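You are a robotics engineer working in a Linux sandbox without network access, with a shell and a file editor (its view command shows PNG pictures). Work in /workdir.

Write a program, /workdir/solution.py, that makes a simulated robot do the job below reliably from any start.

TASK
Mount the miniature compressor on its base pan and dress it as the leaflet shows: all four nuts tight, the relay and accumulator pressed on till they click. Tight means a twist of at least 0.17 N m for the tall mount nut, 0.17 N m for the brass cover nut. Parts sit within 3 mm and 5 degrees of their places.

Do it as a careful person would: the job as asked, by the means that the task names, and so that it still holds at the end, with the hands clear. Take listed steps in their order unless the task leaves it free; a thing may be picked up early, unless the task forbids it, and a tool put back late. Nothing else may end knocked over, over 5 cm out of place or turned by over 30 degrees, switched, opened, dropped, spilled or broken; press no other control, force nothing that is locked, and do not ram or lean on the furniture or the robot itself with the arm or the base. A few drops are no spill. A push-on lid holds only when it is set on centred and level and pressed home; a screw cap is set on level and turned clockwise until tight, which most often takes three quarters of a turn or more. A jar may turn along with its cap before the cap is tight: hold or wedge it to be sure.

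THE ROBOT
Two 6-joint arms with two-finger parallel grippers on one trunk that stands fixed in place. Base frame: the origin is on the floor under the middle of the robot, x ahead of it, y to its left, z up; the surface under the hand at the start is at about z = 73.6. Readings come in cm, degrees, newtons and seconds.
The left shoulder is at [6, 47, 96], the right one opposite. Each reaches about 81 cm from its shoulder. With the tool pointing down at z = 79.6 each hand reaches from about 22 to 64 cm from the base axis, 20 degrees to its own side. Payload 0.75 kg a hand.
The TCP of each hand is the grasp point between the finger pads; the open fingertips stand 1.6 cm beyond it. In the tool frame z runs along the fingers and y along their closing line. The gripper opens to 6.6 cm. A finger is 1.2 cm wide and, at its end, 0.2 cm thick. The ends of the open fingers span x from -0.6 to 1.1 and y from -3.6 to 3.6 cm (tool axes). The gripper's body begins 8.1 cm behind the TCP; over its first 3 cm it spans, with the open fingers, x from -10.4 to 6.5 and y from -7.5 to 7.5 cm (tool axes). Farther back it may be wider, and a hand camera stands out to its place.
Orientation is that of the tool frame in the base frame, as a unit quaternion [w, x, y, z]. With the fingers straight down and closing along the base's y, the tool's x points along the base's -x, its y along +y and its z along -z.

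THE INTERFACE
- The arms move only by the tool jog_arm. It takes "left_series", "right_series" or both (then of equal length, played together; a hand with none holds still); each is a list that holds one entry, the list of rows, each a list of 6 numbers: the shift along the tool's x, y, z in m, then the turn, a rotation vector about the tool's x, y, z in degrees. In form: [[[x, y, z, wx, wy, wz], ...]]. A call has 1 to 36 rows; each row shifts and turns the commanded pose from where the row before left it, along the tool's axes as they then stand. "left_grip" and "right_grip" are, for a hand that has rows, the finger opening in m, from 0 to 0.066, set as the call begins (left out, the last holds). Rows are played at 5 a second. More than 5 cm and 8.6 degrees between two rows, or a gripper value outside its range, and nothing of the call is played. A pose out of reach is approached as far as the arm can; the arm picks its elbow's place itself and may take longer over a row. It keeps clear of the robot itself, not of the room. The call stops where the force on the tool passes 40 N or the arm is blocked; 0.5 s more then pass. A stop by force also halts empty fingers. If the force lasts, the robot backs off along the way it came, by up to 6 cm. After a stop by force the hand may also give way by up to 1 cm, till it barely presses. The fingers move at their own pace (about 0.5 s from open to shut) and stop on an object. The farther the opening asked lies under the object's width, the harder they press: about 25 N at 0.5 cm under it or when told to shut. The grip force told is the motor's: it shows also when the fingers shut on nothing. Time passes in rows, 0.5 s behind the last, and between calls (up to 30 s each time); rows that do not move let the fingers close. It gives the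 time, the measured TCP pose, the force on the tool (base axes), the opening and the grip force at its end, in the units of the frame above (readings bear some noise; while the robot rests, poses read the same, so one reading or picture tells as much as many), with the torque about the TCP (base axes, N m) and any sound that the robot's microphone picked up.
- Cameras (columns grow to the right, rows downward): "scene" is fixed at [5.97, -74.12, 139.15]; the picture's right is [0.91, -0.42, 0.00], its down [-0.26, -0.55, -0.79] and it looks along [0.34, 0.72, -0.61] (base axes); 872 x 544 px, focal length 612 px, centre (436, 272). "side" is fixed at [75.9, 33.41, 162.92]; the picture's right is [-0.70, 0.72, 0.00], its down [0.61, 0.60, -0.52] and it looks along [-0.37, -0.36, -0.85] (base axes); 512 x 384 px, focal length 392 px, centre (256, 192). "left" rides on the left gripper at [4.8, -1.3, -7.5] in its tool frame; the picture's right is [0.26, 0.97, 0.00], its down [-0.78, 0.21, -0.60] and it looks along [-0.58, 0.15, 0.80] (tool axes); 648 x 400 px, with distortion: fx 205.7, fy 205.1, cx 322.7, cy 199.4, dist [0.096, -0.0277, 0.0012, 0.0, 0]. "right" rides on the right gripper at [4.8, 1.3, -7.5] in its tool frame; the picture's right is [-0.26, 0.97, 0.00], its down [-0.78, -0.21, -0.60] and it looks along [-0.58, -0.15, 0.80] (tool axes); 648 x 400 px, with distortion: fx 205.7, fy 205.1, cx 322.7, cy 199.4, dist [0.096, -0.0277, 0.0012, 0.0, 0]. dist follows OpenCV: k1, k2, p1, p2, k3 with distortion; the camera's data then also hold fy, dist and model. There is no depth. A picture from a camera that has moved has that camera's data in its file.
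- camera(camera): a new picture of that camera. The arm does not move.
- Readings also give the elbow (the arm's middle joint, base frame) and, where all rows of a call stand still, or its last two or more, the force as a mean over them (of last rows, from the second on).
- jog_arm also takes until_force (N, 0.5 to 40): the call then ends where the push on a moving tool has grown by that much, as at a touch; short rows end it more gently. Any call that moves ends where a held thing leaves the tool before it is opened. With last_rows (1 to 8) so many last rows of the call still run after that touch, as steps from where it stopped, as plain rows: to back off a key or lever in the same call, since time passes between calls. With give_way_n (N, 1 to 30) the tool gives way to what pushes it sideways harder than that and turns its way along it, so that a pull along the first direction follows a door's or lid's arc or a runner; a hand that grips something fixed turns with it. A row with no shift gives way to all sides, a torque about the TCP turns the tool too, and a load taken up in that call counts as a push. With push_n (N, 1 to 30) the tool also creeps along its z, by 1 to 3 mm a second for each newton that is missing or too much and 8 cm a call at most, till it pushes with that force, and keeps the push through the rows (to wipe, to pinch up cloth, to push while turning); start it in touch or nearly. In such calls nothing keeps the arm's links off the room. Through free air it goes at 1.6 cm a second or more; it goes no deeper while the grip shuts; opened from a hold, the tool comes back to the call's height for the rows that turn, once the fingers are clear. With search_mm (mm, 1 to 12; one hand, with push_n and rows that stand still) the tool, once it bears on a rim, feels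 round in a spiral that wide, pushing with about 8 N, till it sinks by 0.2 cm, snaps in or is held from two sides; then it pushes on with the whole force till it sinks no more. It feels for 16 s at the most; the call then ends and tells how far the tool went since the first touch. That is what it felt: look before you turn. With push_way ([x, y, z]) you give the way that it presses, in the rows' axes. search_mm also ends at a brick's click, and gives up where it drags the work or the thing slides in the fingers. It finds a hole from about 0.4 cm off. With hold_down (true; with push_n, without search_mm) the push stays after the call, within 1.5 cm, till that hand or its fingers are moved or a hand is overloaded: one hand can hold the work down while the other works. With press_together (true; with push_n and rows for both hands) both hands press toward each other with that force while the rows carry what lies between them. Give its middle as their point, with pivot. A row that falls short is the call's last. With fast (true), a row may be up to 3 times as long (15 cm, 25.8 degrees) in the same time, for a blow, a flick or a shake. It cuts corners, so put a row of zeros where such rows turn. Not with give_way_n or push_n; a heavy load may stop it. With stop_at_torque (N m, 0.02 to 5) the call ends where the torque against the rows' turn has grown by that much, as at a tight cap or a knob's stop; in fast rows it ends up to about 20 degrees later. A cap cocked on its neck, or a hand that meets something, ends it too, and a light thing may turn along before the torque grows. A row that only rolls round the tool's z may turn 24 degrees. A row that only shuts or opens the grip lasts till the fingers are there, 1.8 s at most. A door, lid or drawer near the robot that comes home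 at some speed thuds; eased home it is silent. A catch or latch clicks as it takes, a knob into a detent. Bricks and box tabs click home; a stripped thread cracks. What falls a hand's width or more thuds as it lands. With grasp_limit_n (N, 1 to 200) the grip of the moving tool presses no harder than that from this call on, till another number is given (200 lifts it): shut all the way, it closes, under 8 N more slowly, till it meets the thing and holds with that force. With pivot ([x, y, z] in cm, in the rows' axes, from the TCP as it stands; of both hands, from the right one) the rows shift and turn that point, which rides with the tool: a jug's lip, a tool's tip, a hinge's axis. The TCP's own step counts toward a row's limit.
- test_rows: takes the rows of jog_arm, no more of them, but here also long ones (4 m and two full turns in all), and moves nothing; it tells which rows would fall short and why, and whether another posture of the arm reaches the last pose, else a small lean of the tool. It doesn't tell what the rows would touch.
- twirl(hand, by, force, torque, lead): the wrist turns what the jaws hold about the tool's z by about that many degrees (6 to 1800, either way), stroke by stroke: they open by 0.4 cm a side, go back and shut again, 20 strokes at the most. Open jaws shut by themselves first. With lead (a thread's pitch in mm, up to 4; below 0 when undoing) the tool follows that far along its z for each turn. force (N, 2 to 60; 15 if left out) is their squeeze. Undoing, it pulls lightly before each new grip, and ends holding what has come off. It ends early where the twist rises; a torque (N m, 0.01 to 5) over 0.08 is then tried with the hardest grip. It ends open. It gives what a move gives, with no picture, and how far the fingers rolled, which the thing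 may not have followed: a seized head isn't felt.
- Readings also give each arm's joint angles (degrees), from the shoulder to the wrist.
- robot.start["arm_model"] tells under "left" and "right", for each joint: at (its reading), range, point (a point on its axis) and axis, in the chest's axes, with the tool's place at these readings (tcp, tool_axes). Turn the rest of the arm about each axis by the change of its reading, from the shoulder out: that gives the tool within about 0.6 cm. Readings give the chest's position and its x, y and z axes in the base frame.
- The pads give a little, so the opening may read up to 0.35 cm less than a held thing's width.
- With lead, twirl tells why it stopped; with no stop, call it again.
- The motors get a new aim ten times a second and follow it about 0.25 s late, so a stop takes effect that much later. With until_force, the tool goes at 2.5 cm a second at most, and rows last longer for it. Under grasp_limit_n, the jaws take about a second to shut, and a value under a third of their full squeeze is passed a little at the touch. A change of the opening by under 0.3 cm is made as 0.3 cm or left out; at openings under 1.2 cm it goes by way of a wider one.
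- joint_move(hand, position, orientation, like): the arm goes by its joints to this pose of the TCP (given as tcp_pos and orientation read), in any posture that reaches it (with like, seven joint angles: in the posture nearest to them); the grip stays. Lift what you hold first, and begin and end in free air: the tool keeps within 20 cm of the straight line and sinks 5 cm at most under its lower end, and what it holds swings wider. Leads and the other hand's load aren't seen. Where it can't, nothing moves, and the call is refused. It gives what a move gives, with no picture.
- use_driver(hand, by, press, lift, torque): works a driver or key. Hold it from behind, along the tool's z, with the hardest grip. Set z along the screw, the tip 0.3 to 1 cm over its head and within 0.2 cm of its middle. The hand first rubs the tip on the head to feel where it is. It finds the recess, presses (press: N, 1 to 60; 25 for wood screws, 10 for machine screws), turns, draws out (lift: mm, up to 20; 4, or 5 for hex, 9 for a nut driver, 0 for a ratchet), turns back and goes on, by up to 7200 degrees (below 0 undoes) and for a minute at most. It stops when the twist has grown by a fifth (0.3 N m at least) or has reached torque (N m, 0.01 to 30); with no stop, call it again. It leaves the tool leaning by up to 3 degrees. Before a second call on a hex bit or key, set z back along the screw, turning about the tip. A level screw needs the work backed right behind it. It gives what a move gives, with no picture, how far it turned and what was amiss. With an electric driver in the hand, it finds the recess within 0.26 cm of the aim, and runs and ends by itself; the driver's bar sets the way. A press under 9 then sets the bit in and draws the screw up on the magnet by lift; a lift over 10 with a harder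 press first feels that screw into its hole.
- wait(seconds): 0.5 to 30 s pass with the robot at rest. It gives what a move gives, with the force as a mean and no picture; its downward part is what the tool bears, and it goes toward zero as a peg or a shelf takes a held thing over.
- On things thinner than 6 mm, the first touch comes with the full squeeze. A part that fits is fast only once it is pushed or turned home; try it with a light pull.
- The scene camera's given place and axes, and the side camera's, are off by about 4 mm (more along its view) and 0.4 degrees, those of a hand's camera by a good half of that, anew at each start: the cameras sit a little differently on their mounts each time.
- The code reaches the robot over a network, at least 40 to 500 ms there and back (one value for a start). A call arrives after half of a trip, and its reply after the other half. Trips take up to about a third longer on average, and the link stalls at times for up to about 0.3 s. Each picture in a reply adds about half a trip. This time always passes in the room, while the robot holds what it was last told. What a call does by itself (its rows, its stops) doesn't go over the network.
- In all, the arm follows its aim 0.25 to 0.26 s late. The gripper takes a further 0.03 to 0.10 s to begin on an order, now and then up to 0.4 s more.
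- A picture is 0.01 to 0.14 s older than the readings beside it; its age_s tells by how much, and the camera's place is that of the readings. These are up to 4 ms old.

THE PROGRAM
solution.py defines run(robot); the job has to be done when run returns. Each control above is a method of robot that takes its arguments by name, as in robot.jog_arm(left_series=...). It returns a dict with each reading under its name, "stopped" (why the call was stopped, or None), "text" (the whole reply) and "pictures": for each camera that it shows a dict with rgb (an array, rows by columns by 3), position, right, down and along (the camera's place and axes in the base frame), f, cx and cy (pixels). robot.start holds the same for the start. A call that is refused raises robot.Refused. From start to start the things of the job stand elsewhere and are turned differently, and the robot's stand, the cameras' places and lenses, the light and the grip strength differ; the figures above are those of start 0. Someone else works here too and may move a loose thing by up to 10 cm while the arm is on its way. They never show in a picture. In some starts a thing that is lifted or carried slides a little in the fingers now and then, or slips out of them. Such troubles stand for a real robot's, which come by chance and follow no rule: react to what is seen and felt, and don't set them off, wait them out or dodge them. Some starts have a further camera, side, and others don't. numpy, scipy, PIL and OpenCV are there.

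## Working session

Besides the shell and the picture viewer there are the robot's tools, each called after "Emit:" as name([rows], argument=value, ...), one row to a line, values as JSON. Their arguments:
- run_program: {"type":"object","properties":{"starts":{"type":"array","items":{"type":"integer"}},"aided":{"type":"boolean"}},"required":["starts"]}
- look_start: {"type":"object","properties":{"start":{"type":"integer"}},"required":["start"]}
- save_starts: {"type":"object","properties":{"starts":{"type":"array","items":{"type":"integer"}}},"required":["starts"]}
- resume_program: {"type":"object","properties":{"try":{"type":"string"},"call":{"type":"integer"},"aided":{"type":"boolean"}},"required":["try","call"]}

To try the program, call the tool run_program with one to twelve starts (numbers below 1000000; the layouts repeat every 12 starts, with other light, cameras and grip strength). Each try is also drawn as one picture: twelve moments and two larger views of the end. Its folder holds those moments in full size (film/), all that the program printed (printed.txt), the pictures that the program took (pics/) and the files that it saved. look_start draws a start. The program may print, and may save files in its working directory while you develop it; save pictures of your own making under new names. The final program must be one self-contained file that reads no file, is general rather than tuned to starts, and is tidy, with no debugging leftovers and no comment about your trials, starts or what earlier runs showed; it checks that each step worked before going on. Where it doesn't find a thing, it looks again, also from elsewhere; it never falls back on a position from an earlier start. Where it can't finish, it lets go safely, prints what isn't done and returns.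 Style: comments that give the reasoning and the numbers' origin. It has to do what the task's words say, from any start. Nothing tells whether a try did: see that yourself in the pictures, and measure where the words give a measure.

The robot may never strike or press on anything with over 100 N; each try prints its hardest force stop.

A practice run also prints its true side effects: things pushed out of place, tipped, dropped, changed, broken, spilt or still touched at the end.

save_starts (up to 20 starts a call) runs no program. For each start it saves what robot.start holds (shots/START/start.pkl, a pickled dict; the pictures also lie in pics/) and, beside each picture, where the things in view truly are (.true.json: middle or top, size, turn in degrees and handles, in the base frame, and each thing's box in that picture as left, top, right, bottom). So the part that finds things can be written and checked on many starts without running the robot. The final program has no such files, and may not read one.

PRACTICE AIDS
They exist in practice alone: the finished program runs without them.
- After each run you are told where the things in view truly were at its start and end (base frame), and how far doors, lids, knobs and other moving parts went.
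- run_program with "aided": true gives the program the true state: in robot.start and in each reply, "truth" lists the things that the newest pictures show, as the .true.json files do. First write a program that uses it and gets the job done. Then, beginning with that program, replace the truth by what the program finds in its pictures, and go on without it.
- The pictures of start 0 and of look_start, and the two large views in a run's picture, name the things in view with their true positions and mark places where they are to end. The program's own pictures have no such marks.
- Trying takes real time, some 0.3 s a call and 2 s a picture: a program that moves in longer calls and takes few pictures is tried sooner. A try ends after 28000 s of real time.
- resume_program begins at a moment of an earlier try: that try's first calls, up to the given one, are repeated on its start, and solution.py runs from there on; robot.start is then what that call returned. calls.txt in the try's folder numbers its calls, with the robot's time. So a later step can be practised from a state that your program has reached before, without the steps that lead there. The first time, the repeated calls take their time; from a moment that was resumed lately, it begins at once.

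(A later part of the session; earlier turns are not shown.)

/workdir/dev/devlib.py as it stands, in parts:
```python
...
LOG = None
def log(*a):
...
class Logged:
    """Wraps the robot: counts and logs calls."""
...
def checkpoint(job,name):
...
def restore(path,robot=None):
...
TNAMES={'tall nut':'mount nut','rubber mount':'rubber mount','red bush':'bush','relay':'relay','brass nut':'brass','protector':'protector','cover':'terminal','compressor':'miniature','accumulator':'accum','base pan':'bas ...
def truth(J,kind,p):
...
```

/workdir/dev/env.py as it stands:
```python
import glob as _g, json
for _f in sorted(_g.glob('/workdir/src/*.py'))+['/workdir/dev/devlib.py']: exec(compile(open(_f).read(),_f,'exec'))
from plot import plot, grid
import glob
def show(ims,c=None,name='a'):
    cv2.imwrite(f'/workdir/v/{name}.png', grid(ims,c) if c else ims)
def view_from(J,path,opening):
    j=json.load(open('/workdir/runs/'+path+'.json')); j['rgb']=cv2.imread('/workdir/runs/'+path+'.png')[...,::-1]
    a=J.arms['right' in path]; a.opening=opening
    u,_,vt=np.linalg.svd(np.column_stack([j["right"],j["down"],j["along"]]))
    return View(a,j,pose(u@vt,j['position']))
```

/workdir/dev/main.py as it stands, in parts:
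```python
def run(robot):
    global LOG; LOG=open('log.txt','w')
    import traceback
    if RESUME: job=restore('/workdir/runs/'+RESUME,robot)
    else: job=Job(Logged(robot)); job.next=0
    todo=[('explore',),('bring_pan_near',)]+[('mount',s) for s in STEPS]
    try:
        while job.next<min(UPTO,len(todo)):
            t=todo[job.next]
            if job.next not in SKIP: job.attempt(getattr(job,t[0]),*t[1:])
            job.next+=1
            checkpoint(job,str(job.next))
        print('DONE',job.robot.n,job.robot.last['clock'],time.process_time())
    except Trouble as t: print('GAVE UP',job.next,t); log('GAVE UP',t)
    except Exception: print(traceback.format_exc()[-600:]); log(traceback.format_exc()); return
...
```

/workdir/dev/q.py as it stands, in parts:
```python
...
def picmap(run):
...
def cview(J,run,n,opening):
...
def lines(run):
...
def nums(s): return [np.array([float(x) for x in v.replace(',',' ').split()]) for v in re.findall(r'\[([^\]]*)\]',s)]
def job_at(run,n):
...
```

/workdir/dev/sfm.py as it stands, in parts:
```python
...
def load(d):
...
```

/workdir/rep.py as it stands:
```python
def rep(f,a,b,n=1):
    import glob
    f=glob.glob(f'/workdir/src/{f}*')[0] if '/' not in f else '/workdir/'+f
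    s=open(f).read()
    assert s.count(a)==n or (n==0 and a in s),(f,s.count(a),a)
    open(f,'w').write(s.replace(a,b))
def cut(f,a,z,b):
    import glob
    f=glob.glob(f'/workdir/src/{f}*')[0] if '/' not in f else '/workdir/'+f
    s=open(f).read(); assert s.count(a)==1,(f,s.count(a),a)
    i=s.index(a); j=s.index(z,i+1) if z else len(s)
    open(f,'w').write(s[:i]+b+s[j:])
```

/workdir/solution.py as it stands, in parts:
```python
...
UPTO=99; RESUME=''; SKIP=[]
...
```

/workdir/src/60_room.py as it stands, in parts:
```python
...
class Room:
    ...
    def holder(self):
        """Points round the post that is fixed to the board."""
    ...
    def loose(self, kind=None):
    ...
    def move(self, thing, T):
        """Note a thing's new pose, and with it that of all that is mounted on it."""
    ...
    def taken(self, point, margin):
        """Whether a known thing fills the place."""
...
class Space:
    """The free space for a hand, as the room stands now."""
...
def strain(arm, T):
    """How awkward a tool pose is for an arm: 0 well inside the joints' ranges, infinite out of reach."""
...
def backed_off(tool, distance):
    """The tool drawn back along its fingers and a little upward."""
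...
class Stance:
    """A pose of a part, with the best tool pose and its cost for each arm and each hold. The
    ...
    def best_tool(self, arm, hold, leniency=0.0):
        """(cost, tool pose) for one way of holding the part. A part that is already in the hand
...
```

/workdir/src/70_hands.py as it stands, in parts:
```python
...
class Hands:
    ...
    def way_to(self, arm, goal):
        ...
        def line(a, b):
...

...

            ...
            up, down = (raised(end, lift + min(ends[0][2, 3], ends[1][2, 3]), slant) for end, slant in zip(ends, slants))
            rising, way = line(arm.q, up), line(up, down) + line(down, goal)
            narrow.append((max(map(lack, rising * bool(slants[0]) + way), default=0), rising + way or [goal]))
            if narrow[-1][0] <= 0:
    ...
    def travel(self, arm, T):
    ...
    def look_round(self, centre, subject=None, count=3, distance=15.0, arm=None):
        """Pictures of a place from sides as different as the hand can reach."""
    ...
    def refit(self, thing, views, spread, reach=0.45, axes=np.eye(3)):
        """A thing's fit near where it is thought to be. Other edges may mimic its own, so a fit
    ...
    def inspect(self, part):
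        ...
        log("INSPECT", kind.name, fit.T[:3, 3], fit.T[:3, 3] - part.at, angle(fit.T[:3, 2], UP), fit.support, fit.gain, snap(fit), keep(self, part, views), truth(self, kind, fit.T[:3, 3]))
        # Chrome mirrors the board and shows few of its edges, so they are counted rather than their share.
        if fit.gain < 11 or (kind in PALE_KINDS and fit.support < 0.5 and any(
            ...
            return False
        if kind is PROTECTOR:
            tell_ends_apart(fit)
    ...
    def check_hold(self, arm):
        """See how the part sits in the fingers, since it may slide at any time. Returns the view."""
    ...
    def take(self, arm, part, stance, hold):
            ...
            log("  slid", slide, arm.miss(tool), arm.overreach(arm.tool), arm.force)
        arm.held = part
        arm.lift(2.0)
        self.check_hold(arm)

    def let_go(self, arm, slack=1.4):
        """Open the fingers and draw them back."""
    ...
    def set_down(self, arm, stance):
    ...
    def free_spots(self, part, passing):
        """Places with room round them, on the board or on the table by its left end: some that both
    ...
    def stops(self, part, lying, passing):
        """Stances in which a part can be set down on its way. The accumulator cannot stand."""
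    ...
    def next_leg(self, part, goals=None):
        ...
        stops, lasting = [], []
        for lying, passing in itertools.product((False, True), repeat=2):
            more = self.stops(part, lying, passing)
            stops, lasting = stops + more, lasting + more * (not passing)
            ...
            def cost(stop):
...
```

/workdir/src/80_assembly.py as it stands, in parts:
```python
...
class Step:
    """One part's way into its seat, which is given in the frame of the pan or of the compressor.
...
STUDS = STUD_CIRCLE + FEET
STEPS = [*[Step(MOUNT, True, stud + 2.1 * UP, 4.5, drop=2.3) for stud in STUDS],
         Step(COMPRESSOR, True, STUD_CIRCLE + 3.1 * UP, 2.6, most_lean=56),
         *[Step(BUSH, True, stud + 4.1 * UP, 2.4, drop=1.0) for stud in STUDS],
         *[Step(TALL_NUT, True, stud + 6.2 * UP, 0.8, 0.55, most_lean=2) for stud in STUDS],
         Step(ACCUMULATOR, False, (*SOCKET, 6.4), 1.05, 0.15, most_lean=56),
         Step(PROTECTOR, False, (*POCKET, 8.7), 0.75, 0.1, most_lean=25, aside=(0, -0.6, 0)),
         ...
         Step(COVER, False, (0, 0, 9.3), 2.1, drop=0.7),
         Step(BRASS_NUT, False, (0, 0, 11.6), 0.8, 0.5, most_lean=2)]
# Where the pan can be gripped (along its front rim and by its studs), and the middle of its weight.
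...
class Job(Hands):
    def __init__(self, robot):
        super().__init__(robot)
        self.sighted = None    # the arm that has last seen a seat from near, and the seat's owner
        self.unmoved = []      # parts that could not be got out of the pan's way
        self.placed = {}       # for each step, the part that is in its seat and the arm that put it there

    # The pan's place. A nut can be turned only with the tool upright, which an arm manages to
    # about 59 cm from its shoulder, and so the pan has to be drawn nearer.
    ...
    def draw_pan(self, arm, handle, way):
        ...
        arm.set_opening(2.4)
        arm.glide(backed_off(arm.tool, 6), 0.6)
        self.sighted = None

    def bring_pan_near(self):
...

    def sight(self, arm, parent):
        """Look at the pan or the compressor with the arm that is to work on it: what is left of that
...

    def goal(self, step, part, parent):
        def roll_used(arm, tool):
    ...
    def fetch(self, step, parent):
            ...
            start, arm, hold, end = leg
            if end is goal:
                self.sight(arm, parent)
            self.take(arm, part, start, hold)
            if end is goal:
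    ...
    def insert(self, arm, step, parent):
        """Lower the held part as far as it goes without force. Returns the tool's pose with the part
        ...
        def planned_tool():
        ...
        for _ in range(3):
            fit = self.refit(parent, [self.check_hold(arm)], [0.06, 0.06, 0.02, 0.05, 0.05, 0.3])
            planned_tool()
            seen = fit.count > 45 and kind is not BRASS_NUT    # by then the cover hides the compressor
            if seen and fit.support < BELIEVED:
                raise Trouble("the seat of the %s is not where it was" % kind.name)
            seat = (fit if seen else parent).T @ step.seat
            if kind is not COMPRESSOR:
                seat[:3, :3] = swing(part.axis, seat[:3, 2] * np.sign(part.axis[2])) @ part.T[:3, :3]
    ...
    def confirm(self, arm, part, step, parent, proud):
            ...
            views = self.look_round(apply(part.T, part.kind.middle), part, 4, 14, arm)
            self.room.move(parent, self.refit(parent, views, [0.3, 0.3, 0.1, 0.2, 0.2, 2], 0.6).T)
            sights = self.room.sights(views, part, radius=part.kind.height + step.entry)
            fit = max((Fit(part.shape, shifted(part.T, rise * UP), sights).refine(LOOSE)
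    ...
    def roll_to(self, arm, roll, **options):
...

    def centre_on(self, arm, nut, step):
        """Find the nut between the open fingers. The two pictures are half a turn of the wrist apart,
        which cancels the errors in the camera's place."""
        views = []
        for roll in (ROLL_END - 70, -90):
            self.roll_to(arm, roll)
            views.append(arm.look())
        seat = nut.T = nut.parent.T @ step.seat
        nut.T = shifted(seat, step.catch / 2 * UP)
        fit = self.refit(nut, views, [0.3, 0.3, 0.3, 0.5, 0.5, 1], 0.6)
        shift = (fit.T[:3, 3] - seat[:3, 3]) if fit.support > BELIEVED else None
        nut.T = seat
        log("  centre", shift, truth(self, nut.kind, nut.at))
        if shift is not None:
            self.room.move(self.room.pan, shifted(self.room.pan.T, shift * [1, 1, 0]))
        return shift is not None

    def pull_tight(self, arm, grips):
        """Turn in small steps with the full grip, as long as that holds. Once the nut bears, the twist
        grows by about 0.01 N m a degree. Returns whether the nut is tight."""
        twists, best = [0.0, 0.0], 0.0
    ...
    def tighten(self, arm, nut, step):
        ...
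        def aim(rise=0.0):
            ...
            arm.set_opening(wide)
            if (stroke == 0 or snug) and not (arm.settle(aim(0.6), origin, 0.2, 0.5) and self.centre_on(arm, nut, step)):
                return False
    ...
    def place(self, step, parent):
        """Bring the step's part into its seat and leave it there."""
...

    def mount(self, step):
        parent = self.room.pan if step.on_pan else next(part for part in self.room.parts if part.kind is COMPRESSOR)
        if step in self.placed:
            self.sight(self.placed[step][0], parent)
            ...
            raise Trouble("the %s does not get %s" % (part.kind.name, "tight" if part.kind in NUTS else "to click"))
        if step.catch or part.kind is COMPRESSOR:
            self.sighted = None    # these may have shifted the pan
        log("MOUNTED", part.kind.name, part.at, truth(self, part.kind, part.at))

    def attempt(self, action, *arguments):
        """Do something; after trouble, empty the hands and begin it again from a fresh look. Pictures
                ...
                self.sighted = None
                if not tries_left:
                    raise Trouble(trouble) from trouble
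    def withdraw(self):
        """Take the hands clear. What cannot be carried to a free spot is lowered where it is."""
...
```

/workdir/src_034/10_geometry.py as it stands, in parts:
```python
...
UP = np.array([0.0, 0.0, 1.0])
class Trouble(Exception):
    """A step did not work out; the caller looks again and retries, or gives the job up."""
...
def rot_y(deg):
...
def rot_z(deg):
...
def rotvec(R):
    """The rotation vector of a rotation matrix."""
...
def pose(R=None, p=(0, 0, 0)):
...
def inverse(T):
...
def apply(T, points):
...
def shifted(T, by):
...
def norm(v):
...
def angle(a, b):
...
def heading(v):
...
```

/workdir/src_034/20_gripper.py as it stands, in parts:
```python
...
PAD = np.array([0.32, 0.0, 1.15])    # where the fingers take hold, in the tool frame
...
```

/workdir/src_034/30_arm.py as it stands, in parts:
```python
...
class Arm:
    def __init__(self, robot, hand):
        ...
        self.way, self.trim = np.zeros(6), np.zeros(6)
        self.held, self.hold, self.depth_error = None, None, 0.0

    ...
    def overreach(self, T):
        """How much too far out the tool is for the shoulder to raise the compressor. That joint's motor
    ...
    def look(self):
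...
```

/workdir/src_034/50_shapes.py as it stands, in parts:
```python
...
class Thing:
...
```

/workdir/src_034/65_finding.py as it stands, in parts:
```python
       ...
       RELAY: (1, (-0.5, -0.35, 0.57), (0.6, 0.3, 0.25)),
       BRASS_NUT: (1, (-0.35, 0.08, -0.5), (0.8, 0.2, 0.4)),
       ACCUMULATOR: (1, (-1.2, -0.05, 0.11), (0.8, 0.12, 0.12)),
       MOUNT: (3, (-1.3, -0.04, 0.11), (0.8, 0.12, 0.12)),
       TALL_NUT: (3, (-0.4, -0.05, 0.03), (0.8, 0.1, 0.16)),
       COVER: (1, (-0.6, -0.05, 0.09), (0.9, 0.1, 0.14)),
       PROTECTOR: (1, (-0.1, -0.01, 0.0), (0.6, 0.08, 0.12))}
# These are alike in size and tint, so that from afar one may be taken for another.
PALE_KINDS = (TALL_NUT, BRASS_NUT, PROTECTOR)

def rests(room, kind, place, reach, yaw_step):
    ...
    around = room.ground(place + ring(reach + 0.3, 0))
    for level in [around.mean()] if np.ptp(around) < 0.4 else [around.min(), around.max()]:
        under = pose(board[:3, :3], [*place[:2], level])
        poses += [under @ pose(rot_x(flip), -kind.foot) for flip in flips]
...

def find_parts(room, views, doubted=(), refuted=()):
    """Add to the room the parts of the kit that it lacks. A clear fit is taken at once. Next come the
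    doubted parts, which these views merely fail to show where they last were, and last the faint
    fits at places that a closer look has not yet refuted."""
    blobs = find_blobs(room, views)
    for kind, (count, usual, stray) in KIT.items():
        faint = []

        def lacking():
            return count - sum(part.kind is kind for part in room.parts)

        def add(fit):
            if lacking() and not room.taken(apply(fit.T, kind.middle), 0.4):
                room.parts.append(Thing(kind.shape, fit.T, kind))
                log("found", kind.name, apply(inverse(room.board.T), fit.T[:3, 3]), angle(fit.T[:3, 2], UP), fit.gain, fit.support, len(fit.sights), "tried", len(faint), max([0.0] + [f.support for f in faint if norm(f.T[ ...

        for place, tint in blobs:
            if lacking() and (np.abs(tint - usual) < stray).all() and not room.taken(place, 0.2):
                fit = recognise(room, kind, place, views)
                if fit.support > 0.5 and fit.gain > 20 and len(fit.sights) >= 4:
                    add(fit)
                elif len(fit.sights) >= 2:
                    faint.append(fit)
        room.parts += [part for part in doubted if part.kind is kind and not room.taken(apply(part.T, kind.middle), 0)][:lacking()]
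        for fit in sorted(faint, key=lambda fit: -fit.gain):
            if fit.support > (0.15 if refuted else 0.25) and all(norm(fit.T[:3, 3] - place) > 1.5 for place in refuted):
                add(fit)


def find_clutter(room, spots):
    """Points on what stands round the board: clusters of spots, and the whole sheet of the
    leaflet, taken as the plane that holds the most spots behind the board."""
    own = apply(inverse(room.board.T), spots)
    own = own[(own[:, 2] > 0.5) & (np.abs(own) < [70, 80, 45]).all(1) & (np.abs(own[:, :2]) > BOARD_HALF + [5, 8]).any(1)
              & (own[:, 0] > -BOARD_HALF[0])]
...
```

```bash
cd /workdir && cat > /tmp/e.py <<'E'
from rep import *
# nuts
rep('80',"*[Step(TALL_NUT, True, stud + 6.2 * UP, 0.8, 0.55, most_lean=2) for stud in STUDS],","*[Step(TALL_NUT, True, stud + 6.2 * UP, 1.0, 0.55, drop=0.9, most_lean=2) for stud in STUDS],")
rep('80',"Step(BRASS_NUT, False, (0, 0, 11.6), 0.8, 0.5, most_lean=2)]","""Step(BRASS_NUT, False, (0, 0, 11.6), 1.0, 0.5, drop=0.9, most_lean=2)]
BENEATH = {COMPRESSOR: [MOUNT], BUSH: [COMPRESSOR], TALL_NUT: [BUSH], COVER: [PROTECTOR, RELAY], BRASS_NUT: [COVER]}""")
rep('80',"""        self.sighted = None    # the arm that has last seen a seat from near, and the seat's owner
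        self.unmoved = []      # parts that could not be got out of the pan's way
        self.placed = {}       # for each step, the part that is in its seat and the arm that put it there
""","""        self.unmoved = []    # parts that could not be got out of the pan's way
        self.placed = {}     # for each step, the arm that has put a part in its seat, and that part
        self.done = set()    # the steps that have been seen to be right
""")
rep('80',"""        arm.glide(backed_off(arm.tool, 6), 0.6)
        self.sighted = None
""","""        arm.glide(backed_off(arm.tool, 6), 0.6)
""")
cut('80',"    def sight(self, arm, parent):","    def goal(self, step, part, parent):",'''    def relocate(self, parent, views):
        """Note where the pan stands, from its own edges or from the mounted compressor's. A fit that
        is some degrees off still has a third of them, so one with under 45 % is tried from other turns."""
        spread = [0.5, 0.5, 0.2, 0.3, 0.3, 3]
        fit = self.refit(parent, views, spread, 1.0)
        if fit.support < 0.45:
            fit = max(fit, *(Fit(parent.shape, parent.T @ pose(rot_z(turn)), fit.sights).search((2, 2, 0), 0.25).refine(spread)
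                             for turn in range(-8, 9, 2)), key=lambda fit: fit.support)
            log("  turned fit", fit.T[:3, 3] - parent.at, rotvec(inverse(parent.T) @ fit.T), fit.support)
        if fit.support < BELIEVED:
            self.stock_taken = False
            raise Trouble("the pan is not where it was")
        self.room.move(self.room.pan, fit.T @ inverse(parent.T) @ self.room.pan.T)

    def sight(self, arm, parent):
        """Look at the pan or the compressor with the arm that is to work on it: what is left of that
        arm's errors is then the same in the looking and in the doing. Returns the views."""
        views = self.look_round(apply(parent.T, STUD_CIRCLE + 5 * UP if parent is self.room.pan else 7 * UP), None, 4, 18, arm)
        self.relocate(parent, views)
        return views

    def check_beneath(self, step, parent, views):
        """What a step is to cover still lies open, so it may have been moved since it was put there."""
        for earlier, (_, part) in self.placed.items():
            if part.kind in BENEATH.get(step.kind, ()) and norm((part.T - parent.T @ step.seat)[:2, 3]) < COMPRESSOR.span:
                fit = self.refit(part, views, [0.15, 0.15, 0.15, 2, 2, 1])
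                if fit.count > 20 and fit.support < 0.27:
                    self.done.remove(earlier)
                    raise Trouble("the %s has left its seat" % part.kind.name)

''')
rep('80',"""            if end is goal:
                self.sight(arm, parent)
""","""            if end is goal:
                self.check_beneath(step, parent, self.sight(arm, parent))
""")
rep('80',"""            fit = self.refit(parent, [self.check_hold(arm)], [0.06, 0.06, 0.02, 0.05, 0.05, 0.3])
            planned_tool()
            seen = fit.count > 45 and kind is not BRASS_NUT    # by then the cover hides the compressor
            if seen and fit.support < BELIEVED:
                raise Trouble("the seat of the %s is not where it was" % kind.name)
            seat = (fit if seen else parent).T @ step.seat
""","""            views = [self.check_hold(arm)]
            planned_tool()
            fit = self.refit(parent, views, [0.06, 0.06, 0.02, 0.05, 0.05, 0.3])
            if fit.count > 45 and fit.support < 0.22:
                raise Trouble("the seat of the %s is not where it was" % kind.name)
            self.check_beneath(step, parent, views)
            # One picture betters what four have shown only if it shows the seat's surroundings well.
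            seat = (fit if fit.count > 60 and fit.support > 0.48 else parent).T @ step.seat
""")
rep('80',"""            self.room.move(parent, self.refit(parent, views, [0.3, 0.3, 0.1, 0.2, 0.2, 2], 0.6).T)
""","""            self.relocate(parent, views)
""")
cut('80',"    def centre_on(self, arm, nut, step):","    def pull_tight(",'''    def centre_on(self, arm, nut, step):
        """Find the nut between the open fingers, and the pan by it. The two pictures are half a turn of
        the wrist apart, which cancels the errors in the camera's place. Returns whether it is there."""
        arm.rest()
        views = []
        for roll in (90, -90):
            self.roll_to(arm, roll)
            views.append(arm.look())
        seat = nut.parent.T @ step.seat
        nut.T = shifted(seat, step.catch / 2 * UP)
        fit = self.refit(nut, views, [0.3, 0.3, 0.45, 0.5, 0.5, 1], 0.9)
        nut.T, shift = seat, fit.T[:3, 3] - seat[:3, 3]
        log("  centre", shift, truth(self, nut.kind, nut.at))
        # Of its height, up to the whole thread is the nut's own; the rest is the arm's error.
        shift[2] -= np.clip(shift[2], 0, step.catch)
        if fit.support > BELIEVED:
            self.room.move(self.room.pan, shifted(self.room.pan.T, shift))
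        return fit.support > BELIEVED

''')
rep('80',"arm.settle(aim(0.6), origin, 0.2, 0.5)","arm.settle(aim(0.9), origin, 0.2, 0.4)")
cut('80',"    def mount(self, step):","        if step in self.placed:",'''    def open_steps(self):
        return [step for step in STEPS if step not in self.done]

    def mount_next(self):
        step = self.open_steps()[0]
        parent = self.room.pan if step.on_pan else next(part for part in self.room.parts if part.kind is COMPRESSOR)
''')
rep('80',"""        if step.catch or part.kind is COMPRESSOR:
            self.sighted = None    # these may have shifted the pan
""","""        self.done.add(step)
""")
rep('80',"    def attempt(self, action, *arguments):","    def attempt(self, action, *arguments):")
rep('80',"""                self.sighted = None
                if not tries_left""","""                if not tries_left""")
cut('80',"def run(robot):",None,'''def run(robot):
    job = Job(robot)
    try:
        job.attempt(job.explore)
        # A step comes up again if its part leaves the seat, so there is room for some more.
        for _ in range(len(STEPS) + 6):
            if job.open_steps():
                job.attempt(job.mount_next)
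    except Trouble as trouble:
        print("Stopped, as %s." % trouble)
    job.withdraw()
    lacking = ", ".join(step.kind.name for step in job.open_steps())
    print("Not mounted: %s." % lacking if lacking else "The compressor is mounted and dressed.")
''')
# the loaded way
rep('70',"""            rising, way = line(arm.q, up), line(up, down) + line(down, goal)
""","""            # Far out the shoulder cannot raise the compressor, so it does all its raising first.
            top = up + np.array([0, -1, 1, 0, 0, 0]) * max(0.0, up[1] - down[1]) * bool(arm.weight and arm.overreach(ends[1]))
            rising, way = line(arm.q, up), line(up, top) + line(top, down) + line(down, goal)
""")
rep('70',"""        arm.held = part
        arm.lift(2.0)
""","""        arm.held, arm.taken_from = part, shifted(part.T, arm.miss(part.T @ grip) * [1, 1, 0])
        arm.lift(2.0)
""")
rep('30',"self.held, self.hold, self.depth_error = None, None, 0.0","self.held, self.hold, self.taken_from, self.depth_error = None, None, None, 0.0")
cut('70',"""            for lying, passing in itertools.product((False, True), repeat=2):
                stop = min(""",None,'''            back = Stance(part.kind, arm.taken_from, Space(self.room, [part]), self.arms)
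            for lying, passing in itertools.product((False, True), repeat=2):
                stop = min(self.stops(part, lying, passing) + [back] * passing, key=cost, default=None)
                if stop and cost(stop) < math.inf:
                    return self.set_down(arm, stop)
            # It cannot rest as it is held, so it is lowered till it touches, let go and found again.
            tool = min((pose(rot_z(heading(spot - arm.chain.shoulder)) @ rot_y(180), spot + 2 * UP)
                        for spot in self.free_spots(part, True) or [arm.taken_from[:3, 3]]), key=lambda tool: strain(arm, tool))
            self.travel(arm, shifted(tool, (part.kind.span + 3) * UP))
            arm.lower(tool, PAD, -0.4)
            self.let_go(arm)
''')
E
PYTHONPATH=. python3 /tmp/e.py; cat dev/tl.py; ls dev | tr '\n' ' '
```

```text
from env import *
import lay,env
NAMES={'mount nut':TALL_NUT,'rubber mount':MOUNT,'bush':BUSH,'relay':RELAY,'brass':BRASS_NUT,'protector':PROTECTOR,'terminal':COVER,'miniature':COMPRESSOR,'accum':ACCUMULATOR}
def case(s):
    arms,V,D=load_views(f'../runs/009_start{s}/views.pkl')
    R=Room(); B,P=pickle.load(open(f'bp{s}.pkl','rb')); R.board=Thing(BOARD,B); R.pan=Thing(PAN,P)
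    S=list(lay.things(s).values())
    b=[t for t in S if 'board' in t['name']]; p=[t for t in S if 'base pan' in t['name']]
    Rz=rot_z(heading(B[:3,0]))
    TB=pose(Rz,b[0]['centre'][:2]+[b[0]['foot_top_z'][0]+.9]) if b else pose(Rz,p[0]['centre'][:2]+[p[0]['foot_top_z'][0]])@pose(None,[-3.9,-1.5,0])
    T=[(k,apply(B@inverse(TB),t['handles'][0][:2]+[t['foot_top_z'][0]] if k is COMPRESSOR else t['centre']),t['tilt']) for t in S for n,k in NAMES.items() if n in t['name']]
    return arms,V,D['spots'],R,T
acc.py ba2.py ba3.py bp0.pkl bp1.pkl bp10.pkl bp11.pkl bp2.pkl bp3.pkl bp4.pkl bp5.pkl bp6.pkl bp7.pkl bp8.pkl bp9.pkl carve.py close0.pkl dd.py devlib.py dry.py e1.py e10.py e11.py e12.py e13.py e2.py e3.py e4.py e5.py e6.py e7.py e8.py e9.py env.py ff fitkin.py kin.py lag.npy lag.py lay.py main.py meas.py occ.npy plot.py poses.py q.py room0.pkl room1.pkl room10.pkl room11.pkl room2.pkl room3.pkl room4.pkl room5.pkl room6.pkl room7.pkl room8.pkl room9.pkl sfm.py snap st.py st2.py stiff.py t1.py t10.py t11.py t12.py t2.py t3.py t4.py t5.py t6.py t7.py t8.py t9.py tips.py tips2.py tl.py x1.py xlib.py 
```

```bash
cd /workdir && cat > /tmp/e.py <<'E'
from rep import *
rep('80',"""        job.attempt(job.explore)
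""","""        job.attempt(job.explore)
        job.attempt(job.bring_pan_near)
""")
cut('65',"def find_parts(room","def find_clutter(",'''def find_parts(room, views, doubted=(), refuted=()):
    """Add to the room the parts of the kit that it lacks. A clear fit is taken at once. Next come the
    doubted parts, which these views merely fail to show where they last were, and last the faint
    fits at places that a closer look has not yet refuted."""
    def lacking(kind):
        return KIT[kind][0] - sum(part.kind is kind for part in room.parts)

    def add(part, margin):
        if lacking(part.kind) and not room.taken(apply(part.T, part.kind.middle), margin):
            room.parts.append(part)
            log("found", part.kind.name, apply(inverse(room.board.T), part.at), angle(part.axis, UP), "doubted" if part in doubted else (round(fit.gain), round(float(fit.support), 2), len(fit.sights), len(faint)))

    blobs = find_blobs(room, views)
    # A bush that is moved off its stud may stay on the compressor's foot, too high to make a blob.
    blobs += [(apply(part.T, 0.6 * foot + UP), np.array(KIT[BUSH][1]))
              for part in room.parts if part.kind is COMPRESSOR and part.parent for foot in FEET]
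    for kinds in [[kind] for kind in KIT if kind not in PALE_KINDS] + [PALE_KINDS]:
        faint = []
        for kind, (place, tint) in itertools.product(kinds, blobs):
            if lacking(kind) and (np.abs(tint - KIT[kind][1]) < KIT[kind][2]).all() and not room.taken(place, 0.2):
                fit = recognise(room, kind, place, views)
                if fit.support > 0.5 and fit.gain > 20 and len(fit.sights) >= 4:
                    add(Thing(kind.shape, fit.T, kind), 0.4)
                elif len(fit.sights) >= 2 and fit.support > (0.15 if refuted else 0.25):
                    faint.append((fit.gain / math.sqrt(fit.count), fit, kind))
        for part in doubted:
            if part.kind in kinds:
                add(part, 0)
        for _, fit, kind in sorted(faint, key=lambda option: -option[0]):
            if all(norm(fit.T[:3, 3] - place) > 1.5 for place in refuted):
                add(Thing(kind.shape, fit.T, kind), 0.4)


''')
rep('65',"""       BRASS_NUT: (1, (-0.35, 0.08, -0.5), (0.8, 0.2, 0.4)),
""","")
rep('65',"""       TALL_NUT: (3, (-0.4, -0.05, 0.03), (0.8, 0.1, 0.16)),
       COVER: (1, (-0.6, -0.05, 0.09), (0.9, 0.1, 0.14)),
""","""       COVER: (1, (-0.6, -0.05, 0.09), (0.9, 0.1, 0.14)),
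       BRASS_NUT: (1, (-0.35, 0.08, -0.5), (0.8, 0.2, 0.4)),
       TALL_NUT: (3, (-0.4, -0.05, 0.03), (0.8, 0.1, 0.16)),
""")
rep('65',"PALE_KINDS = (TALL_NUT, BRASS_NUT, PROTECTOR)","PALE_KINDS = (BRASS_NUT, TALL_NUT, PROTECTOR)")
rep('65',"""    for level in [around.mean()] if np.ptp(around) < 0.4 else [around.min(), around.max()]:
""","""    levels = [around.mean()] if np.ptp(around) < 0.4 else [around.min(), around.max()]
    if kind is BUSH and place[2] > around.max() + 2.5:
        levels.append(place[2] + kind.foot[2])
    for level in levels:
""")
cut('70',"        # Chrome mirrors the board","        if kind is PROTECTOR:",'''        if kind in PALE_KINDS and fit.support < 0.5:
            rivals = {rival: fit_part(self.room, rival, place, 0.9, sights) for rival in PALE_KINDS}
            rival = max(rivals, key=lambda rival: rivals[rival].support)
            if rivals[rival].support > max(fit.support + 0.1, BELIEVED):
                # Whatever was taken for the rival may be the part sought, so all of that is found anew.
                mistaken = self.room.loose(rival)
                self.room.parts = [other for other in self.room.parts if other not in mistaken]
                self.room.parts += [Thing(rival.shape, rivals[rival].T, rival)] * bool(mistaken)
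                return False
        # Chrome mirrors the board and shows few of its edges, so they are counted rather than their share.
        if fit.gain < 11:
            return False
''')
E
PYTHONPATH=. python3 /tmp/e.py; cat > dev/main.py <<'E'
def run(robot):
    global LOG; LOG=open('log.txt','w')
    import traceback
    if RESUME: job=restore('/workdir/runs/'+RESUME,robot)
    else: job=Job(Logged(robot)); job.next=0
    if not hasattr(job,'done'): job.done=set(job.placed)
    try:
        for _ in range(23):
            if job.next>=UPTO or not job.open_steps(): break
            job.attempt([job.explore,job.bring_pan_near,job.mount_next][min(2,job.next)])
            job.next=job.next+1 if job.next<2 else 2+len(job.done)
            checkpoint(job,str(job.next))
        print('DONE' if not job.open_steps() else 'UPTO',job.robot.n,job.robot.last['clock'],time.process_time())
    except Trouble as t: print('GAVE UP',job.next,t); log('GAVE UP',t)
    except Exception: print(traceback.format_exc()[-600:]); log(traceback.format_exc()); return
    job.withdraw()
E
./mk; cat mk dev/env.py; ls -t dev/*.py | head -8; sed -n 1,40p src/40_views.py
```

```text
#!/bin/bash
# mk [UPTO] [RESUME] [SKIP]
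cd /workdir; cat src/*.py dev/devlib.py > solution.py; echo "UPTO=${1:-99}; RESUME='${2:-}'; SKIP=[${3:-}]" >> solution.py; cat dev/main.py >> solution.py; python3 -c "import solution"
import glob as _g, json
for _f in sorted(_g.glob('/workdir/src/*.py'))+['/workdir/dev/devlib.py']: exec(compile(open(_f).read(),_f,'exec'))
from plot import plot, grid
import glob
def show(ims,c=None,name='a'):
    cv2.imwrite(f'/workdir/v/{name}.png', grid(ims,c) if c else ims)
def view_from(J,path,opening):
    j=json.load(open('/workdir/runs/'+path+'.json')); j['rgb']=cv2.imread('/workdir/runs/'+path+'.png')[...,::-1]
    a=J.arms['right' in path]; a.opening=opening
    u,_,vt=np.linalg.svd(np.column_stack([j["right"],j["down"],j["along"]]))
    return View(a,j,pose(u@vt,j['position']))
dev/main.py
dev/q.py
dev/st2.py
dev/devlib.py
dev/dry.py
dev/t2.py
dev/t1.py
dev/acc.py
# ---------------------------------------------------------------------------------------------
# Pictures from the hand cameras, and the arms' calibration from them.
# ---------------------------------------------------------------------------------------------

class View:
    def __init__(self, arm, picture, told):
        self.arm, self.told, self.opening = arm, told, arm.opening
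        self.rgb = np.ascontiguousarray(picture["rgb"], np.uint8)
        self.focal = np.array([picture["f"], picture.get("fy", picture["f"])], float)
        # The given centre counts from the picture's corner, array indices from a pixel's middle.
        self.centre = np.array([picture["cx"], picture["cy"]], float) - 0.5
        self.dist = np.array(picture.get("dist", np.zeros(5)), float)
        self.locate()

    def locate(self):
        """Place the camera by the arm's present calibration."""
        self.q = self.arm.chain.solve(self.told @ inverse(self.arm.mount))
        self.tool = self.arm.tool_at(self.q)
        self.camera = self.arm.camera_at(self.q)
        self.eye = self.camera[:3, 3]

    def project(self, points):
        """Pixels of points; those behind the camera or far outside its field get -1000."""
        c = (np.asarray(points, float) - self.eye) @ self.camera[:3, :3]
        depth = np.maximum(c[..., 2], 1e-3)
        x, y = c[..., 0] / depth, c[..., 1] / depth
        r2 = x * x + y * y
        k1, k2, p1, p2, k3 = self.dist
        radial = 1 + r2 * (k1 + r2 * (k2 + r2 * k3))
        uv = np.stack([x * radial + 2 * p1 * x * y + p2 * (r2 + 2 * x * x),
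                       y * radial + 2 * p2 * x * y + p1 * (r2 + 2 * y * y)], axis=-1) * self.focal + self.centre
        return np.where((r2 < 3.2)[..., None], uv, -1000.0)

    def colours(self, uv):
        """The picture's colours at a two-dimensional array of pixels."""
        return cv2.remap(self.rgb, uv.astype(np.float32), None, cv2.INTER_LINEAR,
                         borderMode=cv2.BORDER_REPLICATE).astype(np.float32)

    def slopes(self, pixels):
        """Pixels as x / z and y / z in the camera's frame."""
```

```bash
cd /workdir && cat > dev/tf.py <<'E'
import sys; sys.path.insert(0,'/workdir/dev')
from q import *
import pickle,time
S.LOG=open('/tmp/tf%s.txt'%sys.argv[1][:3],'w')
for d in sorted(glob.glob(f'/workdir/runs/{sys.argv[1]}*')):
    run=d.split('/')[-1]; J=job_at(run,54); R=J.room; old=R.parts; R.parts=[]
    V=[cview(J,run,n,6.6) for n in picmap(run) if n<=54]
    tr=pickle.load(open(sorted(glob.glob(d+'/close/*.pkl'))[0],'rb'))['truth']
    t=time.process_time(); find_parts(R,V)
    def wrong(parts):
        out=[]
        for p in parts:
            ts=[t for t in tr if TNAMES[p.kind.name] in t['name']]
            dd=[norm((np.array(t['handles'][0] if p.kind is COMPRESSOR else t['centre'])-p.at)[:2]) for t in ts]
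            if min(dd,default=9)>2.2 and len(ts)==KIT[p.kind][0]: out.append(p.kind.name)
        return out+['-']*(15-len(parts))
    print(run,'old',wrong(old),'new',wrong(R.parts),round(time.process_time()-t),flush=True)
E
(python3 dev/tf.py 033 > /tmp/o1.txt 2>&1 &) ; python3 dev/tf.py 034; sleep 20; cat /tmp/o1.txt
```

```text
034_start36 old [] new [] 24
034_start37 old [] new [] 8
034_start38 old [] new [] 11
034_start39 old [] new [] 16
034_start40 old [] new [] 21
034_start41 old [] new [] 26
033_start24 old [] new [] 20
033_start25 old [] new [] 16
033_start26 old [] new [] 17
033_start27 old [] new [] 20
033_start28 old [] new [] 19
033_start29 old [] new [] 27Traceback (most recent call last):
  File "/workdir/dev/tf.py", line 6, in <module>
    run=d.split('/')[-1]; J=job_at(run,54); R=J.room; old=R.parts; R.parts=[]
                            ~~~~~~^^^^^^^^
  File "/workdir/dev/q.py", line 27, in job_at
    k=max(k for k in (int(f.split('_')[-1][:-4]) for f in glob.glob(f'/workdir/runs/{run}/ck_*.pkl')) if k<=n); return restore(f'/workdir/runs/{run}/ck_{k}.pkl')
ValueError: max() iterable argument is empty
```

```bash
cd /workdir && ls runs/034_start42/ck_* | sort -t_ -k3 -n | head -2; python3 - <<'E'
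s=open('/workdir/dev/tf.py').read()
s=s.replace("J=job_at(run,54)","k=min(int(f.split('_')[-1][:-4]) for f in glob.glob(d+'/ck_*')); J=job_at(run,k)").replace("if n<=54]","if n<=k][-24:]")
open('/workdir/dev/tf.py','w').write(s)
E
(python3 dev/tf.py 033_start3 > /tmp/o1.txt 2>&1 &) ; python3 dev/tf.py '034_start4[2-7]'; sleep 15; cat /tmp/o1.txt
```

```text
runs/034_start42/ck_55.pkl
runs/034_start42/ck_298.pkl
034_start42 old ['tall nut', '-'] new [] 13
034_start43 old [] new [] 28
034_start44 old [] new [] 22
034_start45 old [] new [] 24
034_start46 old [] new [] 31
034_start47 old ['tall nut', 'protector'] new [] 31
033_start30 old ['tall nut', '-'] new [] 17
033_start31 old ['-'] new ['-'] 28
033_start32 old [] new [] 17
033_start33 old [] new [] 25
033_start34 old [] new [] 24
033_start35 old [] new [] 33
l nut', '-'] new [] 16
033_start31 old ['-'] new [] 27
033_start32 old [] new [] 21
033_start33 old [] new [] 20
033_start34 old [] new [] 25
033_start35 old [] new [] 39
```

```bash
cd /workdir && cat > dev/tb.py <<'E'
import sys; sys.path.insert(0,'/workdir/dev')
from q import *
import collections
S.LOG=open('/dev/null','w'); S.snap=lambda f:''
D=collections.defaultdict(list)
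for d in sorted(glob.glob(f'/workdir/runs/{sys.argv[1]}*')):
    run=d.split('/')[-1]; L=list(lines(run)); pics=sorted(picmap(run)); J=None; prev=''
    for n,w,l in L:
        if l.startswith('CHECKPOINT'):
            k=int(l.split()[1])-2; step=STEPS[k] if 0<=k<15 else None
            J=restore(f'{d}/ck_{l.split()[2]}.pkl') if step and step.kind in BENEATH else None
            if J: parent=J.room.pan if step.on_pan else next(p for p in J.room.parts if p.kind is COMPRESSOR)
        if l.startswith('TROUBLE') or l.startswith('DRAW'): J=None
        if J and l.startswith('refit '+('pan' if step.on_pan else 'compressor')):
            hover=prev.startswith('hold')
            V=[cview(J,run,m,w) for m in [m for m in pics if m<=n+1][-1 if hover else -4:]]
            if hover:
                p=J.room.loose(step.kind)[0]; p.T=pose((parent.T@step.seat)[:3,:3],nums(prev)[0])
            else: J.relocate(parent,V)
            for _,part in J.placed.values():
                if part.kind in BENEATH[step.kind] and norm((part.T-parent.T@step.seat)[:2,3])<COMPRESSOR.span:
                    f=J.refit(part,V,[.15,.15,.15,2,2,1]); D[part.kind.name,hover].append((round(float(f.support),2),f.count,run[-2:]))
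            if hover: J=None
        prev=l
for k,v in sorted(D.items()):
    u=sorted(x for x in v if x[1]>20); print(k,len(v),len(u),u[:5],u[len(u)//2] if u else '')
E
(python3 dev/tb.py 033 > /tmp/o1.txt 2>&1 &) ; python3 dev/tb.py 034; sleep 8; cat /tmp/o1.txt
```

```text
('compressor', False) 20 20 [(0.48, 833, '38'), (0.48, 834, '36'), (0.49, 766, '39'), (0.51, 820, '36'), (0.52, 646, '43')] (0.54, 892, '45')
('compressor', True) 27 26 [(0.41, 143, '44'), (0.44, 66, '41'), (0.46, 23, '36'), (0.47, 109, '37'), (0.48, 68, '43')] (0.54, 147, '39')
('cover', True) 7 7 [(0.59, 47, '38'), (0.6, 52, '45'), (0.61, 52, '43'), (0.61, 55, '44'), (0.63, 52, '42')] (0.61, 55, '44')
('protector', False) 8 8 [(0.48, 156, '39'), (0.56, 148, '37'), (0.57, 153, '40'), (0.57, 153, '42'), (0.58, 156, '43')] (0.58, 156, '43')
('protector', True) 8 0 [] 
('red bush', False) 17 17 [(0.14, 220, '45'), (0.59, 152, '37'), (0.59, 171, '38'), (0.6, 91, '43'), (0.62, 187, '45')] (0.67, 55, '45')
('red bush', True) 24 24 [(0.21, 37, '45'), (0.46, 44, '41'), (0.59, 51, '37'), (0.62, 53, '43'), (0.63, 38, '43')] (0.71, 49, '44')
('relay', False) 8 8 [(0.5, 259, '43'), (0.52, 229, '45'), (0.52, 235, '42'), (0.52, 240, '44'), (0.52, 288, '37')] (0.52, 288, '37')
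('relay', True) 8 0 [] 
('rubber mount', False) 6 6 [(0.57, 132, '45'), (0.6, 112, '36'), (0.63, 105, '36'), (0.68, 123, '45'), (0.69, 78, '36')] (0.68, 123, '45')
('rubber mount', True) 33 2 [(0.48, 51, '40'), (0.72, 22, '46')] (0.72, 22, '46')
('compressor', False) 21 21 [(0.44, 848, '34'), (0.46, 822, '26'), (0.47, 905, '34'), (0.48, 768, '27'), (0.48, 812, '33')] (0.54, 781, '26')
('compressor', True) 32 31 [(0.41, 59, '34'), (0.41, 144, '32'), (0.43, 89, '28'), (0.45, 104, '35'), (0.45, 115, '25')] (0.53, 82, '35')
('cover', False) 1 1 [(0.64, 195, '29')] (0.64, 195, '29')
('cover', True) 9 9 [(0.5, 39, '24'), (0.52, 36, '31'), (0.6, 50, '34'), (0.61, 56, '25'), (0.62, 53, '26')] (0.62, 53, '26')
('protector', False) 10 10 [(0.48, 158, '34'), (0.49, 156, '28'), (0.52, 141, '25'), (0.56, 156, '32'), (0.57, 156, '31')] (0.58, 156, '24')
('protector', True) 10 0 [] 
('red bush', False) 24 24 [(0.47, 111, '34'), (0.55, 139, '25'), (0.56, 170, '30'), (0.59, 78, '25'), (0.59, 84, '35')] (0.64, 131, '33')
('red bush', True) 35 35 [(0.54, 40, '25'), (0.57, 39, '29'), (0.59, 38, '27'), (0.61, 36, '34'), (0.63, 37, '30')] (0.69, 40, '35')
('relay', False) 10 10 [(0.46, 227, '34'), (0.48, 209, '29'), (0.48, 240, '24'), (0.48, 254, '28'), (0.5, 238, '31')] (0.52, 237, '32')
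('relay', True) 10 0 [] 
('rubber mount', False) 6 6 [(0.52, 142, '35'), (0.55, 168, '35'), (0.59, 152, '35'), (0.61, 136, '33'), (0.69, 137, '33')] (0.61, 136, '33')
('rubber mount', True) 33 2 [(0.6, 21, '28'), (0.66, 21, '32')] (0.66, 21, '32')
```

```bash
cd /workdir && cat > /tmp/e.py <<'E'
from rep import *
rep('80',"if fit.count > 20 and fit.support < 0.27:","if fit.count > 20 and fit.support < BELIEVED:")
E
PYTHONPATH=. python3 /tmp/e.py; ./mk; cat > /tmp/a.py <<'E'
import sys; sys.path.insert(0,'/workdir/dev')
from q import *
S.snap=lambda f:''
run='034_start36'; J=job_at(run,900)
V=[cview(J,run,n,6.6) for n in picmap(run) if n<=936][-4:]
J.relocate(J.room.pan,V); print(apply(J.room.pan.T,STUDS))
run='034_start47'; J=job_at(run,320); R=J.room; p=R.loose(ACCUMULATOR)[0]
print(apply(inverse(p.T),R.holder.mean(0)), p.axis)
for gh in (-2,-1.2,-0.5,0.5,1.2,1.8):
  for slack in (1.4,0.8):
    st=Stance(ACCUMULATOR,p.T,Space(R,[p]),J.arms,slack=slack)
    print(gh,slack,[(lean,round(c,1)) for lean in range(-180,180,10) for c in [st.best_tool(J.arms[1],pose(rot_y(180+lean),PAD)@pose(None,-gh*UP))[0]] if c<99])
E
python3 /tmp/a.py | sed 's/np.float64//g'
```

```text
  refit pan [-0.62  0.72 -0.47] [-0.01  0.15 -2.75] 0.36 380 
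  turned fit [-0.68  0.93  0.05] [-0.01  0.25 -4.4 ] 0.47
[[ 48.82  -7.79  75.7 ]
 [ 38.73  -0.46  75.77]
 [ 37.43 -12.86  75.72]]
[ 1.43 -2.98  1.54] [ 0.08  1.   -0.  ]
-2 1.4 [(-130, (0.9)), (-120, (0.5)), (-110, (0.3)), (-100, (0.2)), (-90, (0.2)), (-80, (0.2)), (-70, (0.4)), (-60, (0.9)), (60, (0.8)), (70, (0.3)), (80, (0.1)), (90, (0.0)), (100, (0.1)), (110, (0.3)), (120, (0.5)), (130, (0.9)), (140, (1.4))]
-2 0.8 [(-130, (0.9)), (-120, (0.5)), (-110, (0.3)), (-100, (0.2)), (-90, (0.2)), (-80, (0.2)), (-70, (0.4)), (-60, (0.9)), (60, (0.8)), (70, (0.3)), (80, (0.1)), (90, (0.0)), (100, (0.1)), (110, (0.3)), (120, (0.5)), (130, (0.9)), (140, (1.4))]
-1.2 1.4 [(-130, (0.9)), (-120, (0.5)), (-110, (0.3)), (-100, (0.2)), (-90, (0.2)), (-80, (0.2)), (-70, (0.5)), (-60, (1.0)), (60, (0.9)), (70, (0.3)), (80, (0.1)), (90, (0.0)), (100, (0.1)), (110, (0.2)), (120, (0.5)), (130, (0.9)), (140, (1.4))]
-1.2 0.8 [(-130, (0.9)), (-120, (0.5)), (-110, (0.3)), (-100, (0.2)), (-90, (0.2)), (-80, (0.2)), (-70, (0.5)), (-60, (1.0)), (60, (0.9)), (70, (0.3)), (80, (0.1)), (90, (0.0)), (100, (0.1)), (110, (0.2)), (120, (0.5)), (130, (0.9)), (140, (1.4))]
-0.5 1.4 [(-130, (1.3)), (-120, (1.4)), (-110, (1.1)), (-100, (0.8)), (-90, (0.8)), (-80, (0.9)), (-70, (1.1)), (-60, (2.0)), (60, (1.2)), (70, (0.8)), (80, (0.7)), (90, (0.6)), (100, (0.7)), (110, (1.1)), (120, (1.5)), (130, (1.4)), (140, (1.4))]
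-0.5 0.8 [(-130, (1.3)), (-120, (1.4)), (-110, (1.1)), (-100, (0.8)), (-90, (0.8)), (-80, (0.9)), (-70, (1.1)), (-60, (2.0)), (60, (1.2)), (70, (0.8)), (80, (0.7)), (90, (0.6)), (100, (0.7)), (110, (1.1)), (120, (1.5)), (130, (1.4)), (140, (1.4))]
0.5 1.4 [(-130, (2.7)), (-120, (2.3)), (-110, (1.3)), (-100, (0.9)), (-90, (1.6)), (-80, (2.0)), (-70, (2.0)), (60, (2.9)), (70, (1.8)), (80, (1.7)), (90, (1.4)), (100, (0.8)), (110, (1.3)), (120, (2.4)), (130, (2.9)), (140, (4.0))]
0.5 0.8 [(-130, (2.7)), (-120, (2.3)), (-110, (1.3)), (-100, (0.9)), (-90, (1.6)), (-80, (2.0)), (-70, (2.0)), (60, (2.9)), (70, (1.8)), (80, (1.7)), (90, (1.4)), (100, (0.8)), (110, (1.3)), (120, (2.4)), (130, (2.9)), (140, (4.0))]
1.2 1.4 [(-130, (3.4)), (-120, (3.2)), (-110, (2.5)), (-100, (1.9)), (-90, (1.7)), (-80, (2.1)), (-70, (2.1)), (60, (2.6)), (70, (1.9)), (80, (1.9)), (90, (1.6)), (100, (1.7)), (110, (2.4)), (120, (3.3)), (130, (3.6)), (140, (3.9))]
1.2 0.8 [(-130, (3.4)), (-120, (3.2)), (-110, (2.5)), (-100, (1.9)), (-90, (1.7)), (-80, (2.1)), (-70, (2.1)), (60, (2.6)), (70, (1.9)), (80, (1.9)), (90, (1.6)), (100, (1.7)), (110, (2.4)), (120, (3.3)), (130, (3.6)), (140, (3.9))]
1.8 1.4 [(-130, (3.0)), (-120, (2.8)), (-110, (2.5)), (-100, (2.0)), (-90, (1.7)), (-80, (2.1)), (-70, (2.7)), (-60, (2.8)), (60, (2.7)), (70, (2.4)), (80, (1.9)), (90, (1.6)), (100, (1.8)), (110, (2.5)), (120, (2.9)), (130, (3.1)), (140, (3.5))]
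1.8 0.8 [(-130, (3.0)), (-120, (2.8)), (-110, (2.5)), (-100, (2.0)), (-90, (1.7)), (-80, (2.1)), (-70, (2.7)), (-60, (2.8)), (60, (2.7)), (70, (2.4)), (80, (1.9)), (90, (1.6)), (100, (1.8)), (110, (2.5)), (120, (2.9)), (130, (3.1)), (140, (3.5))]
```

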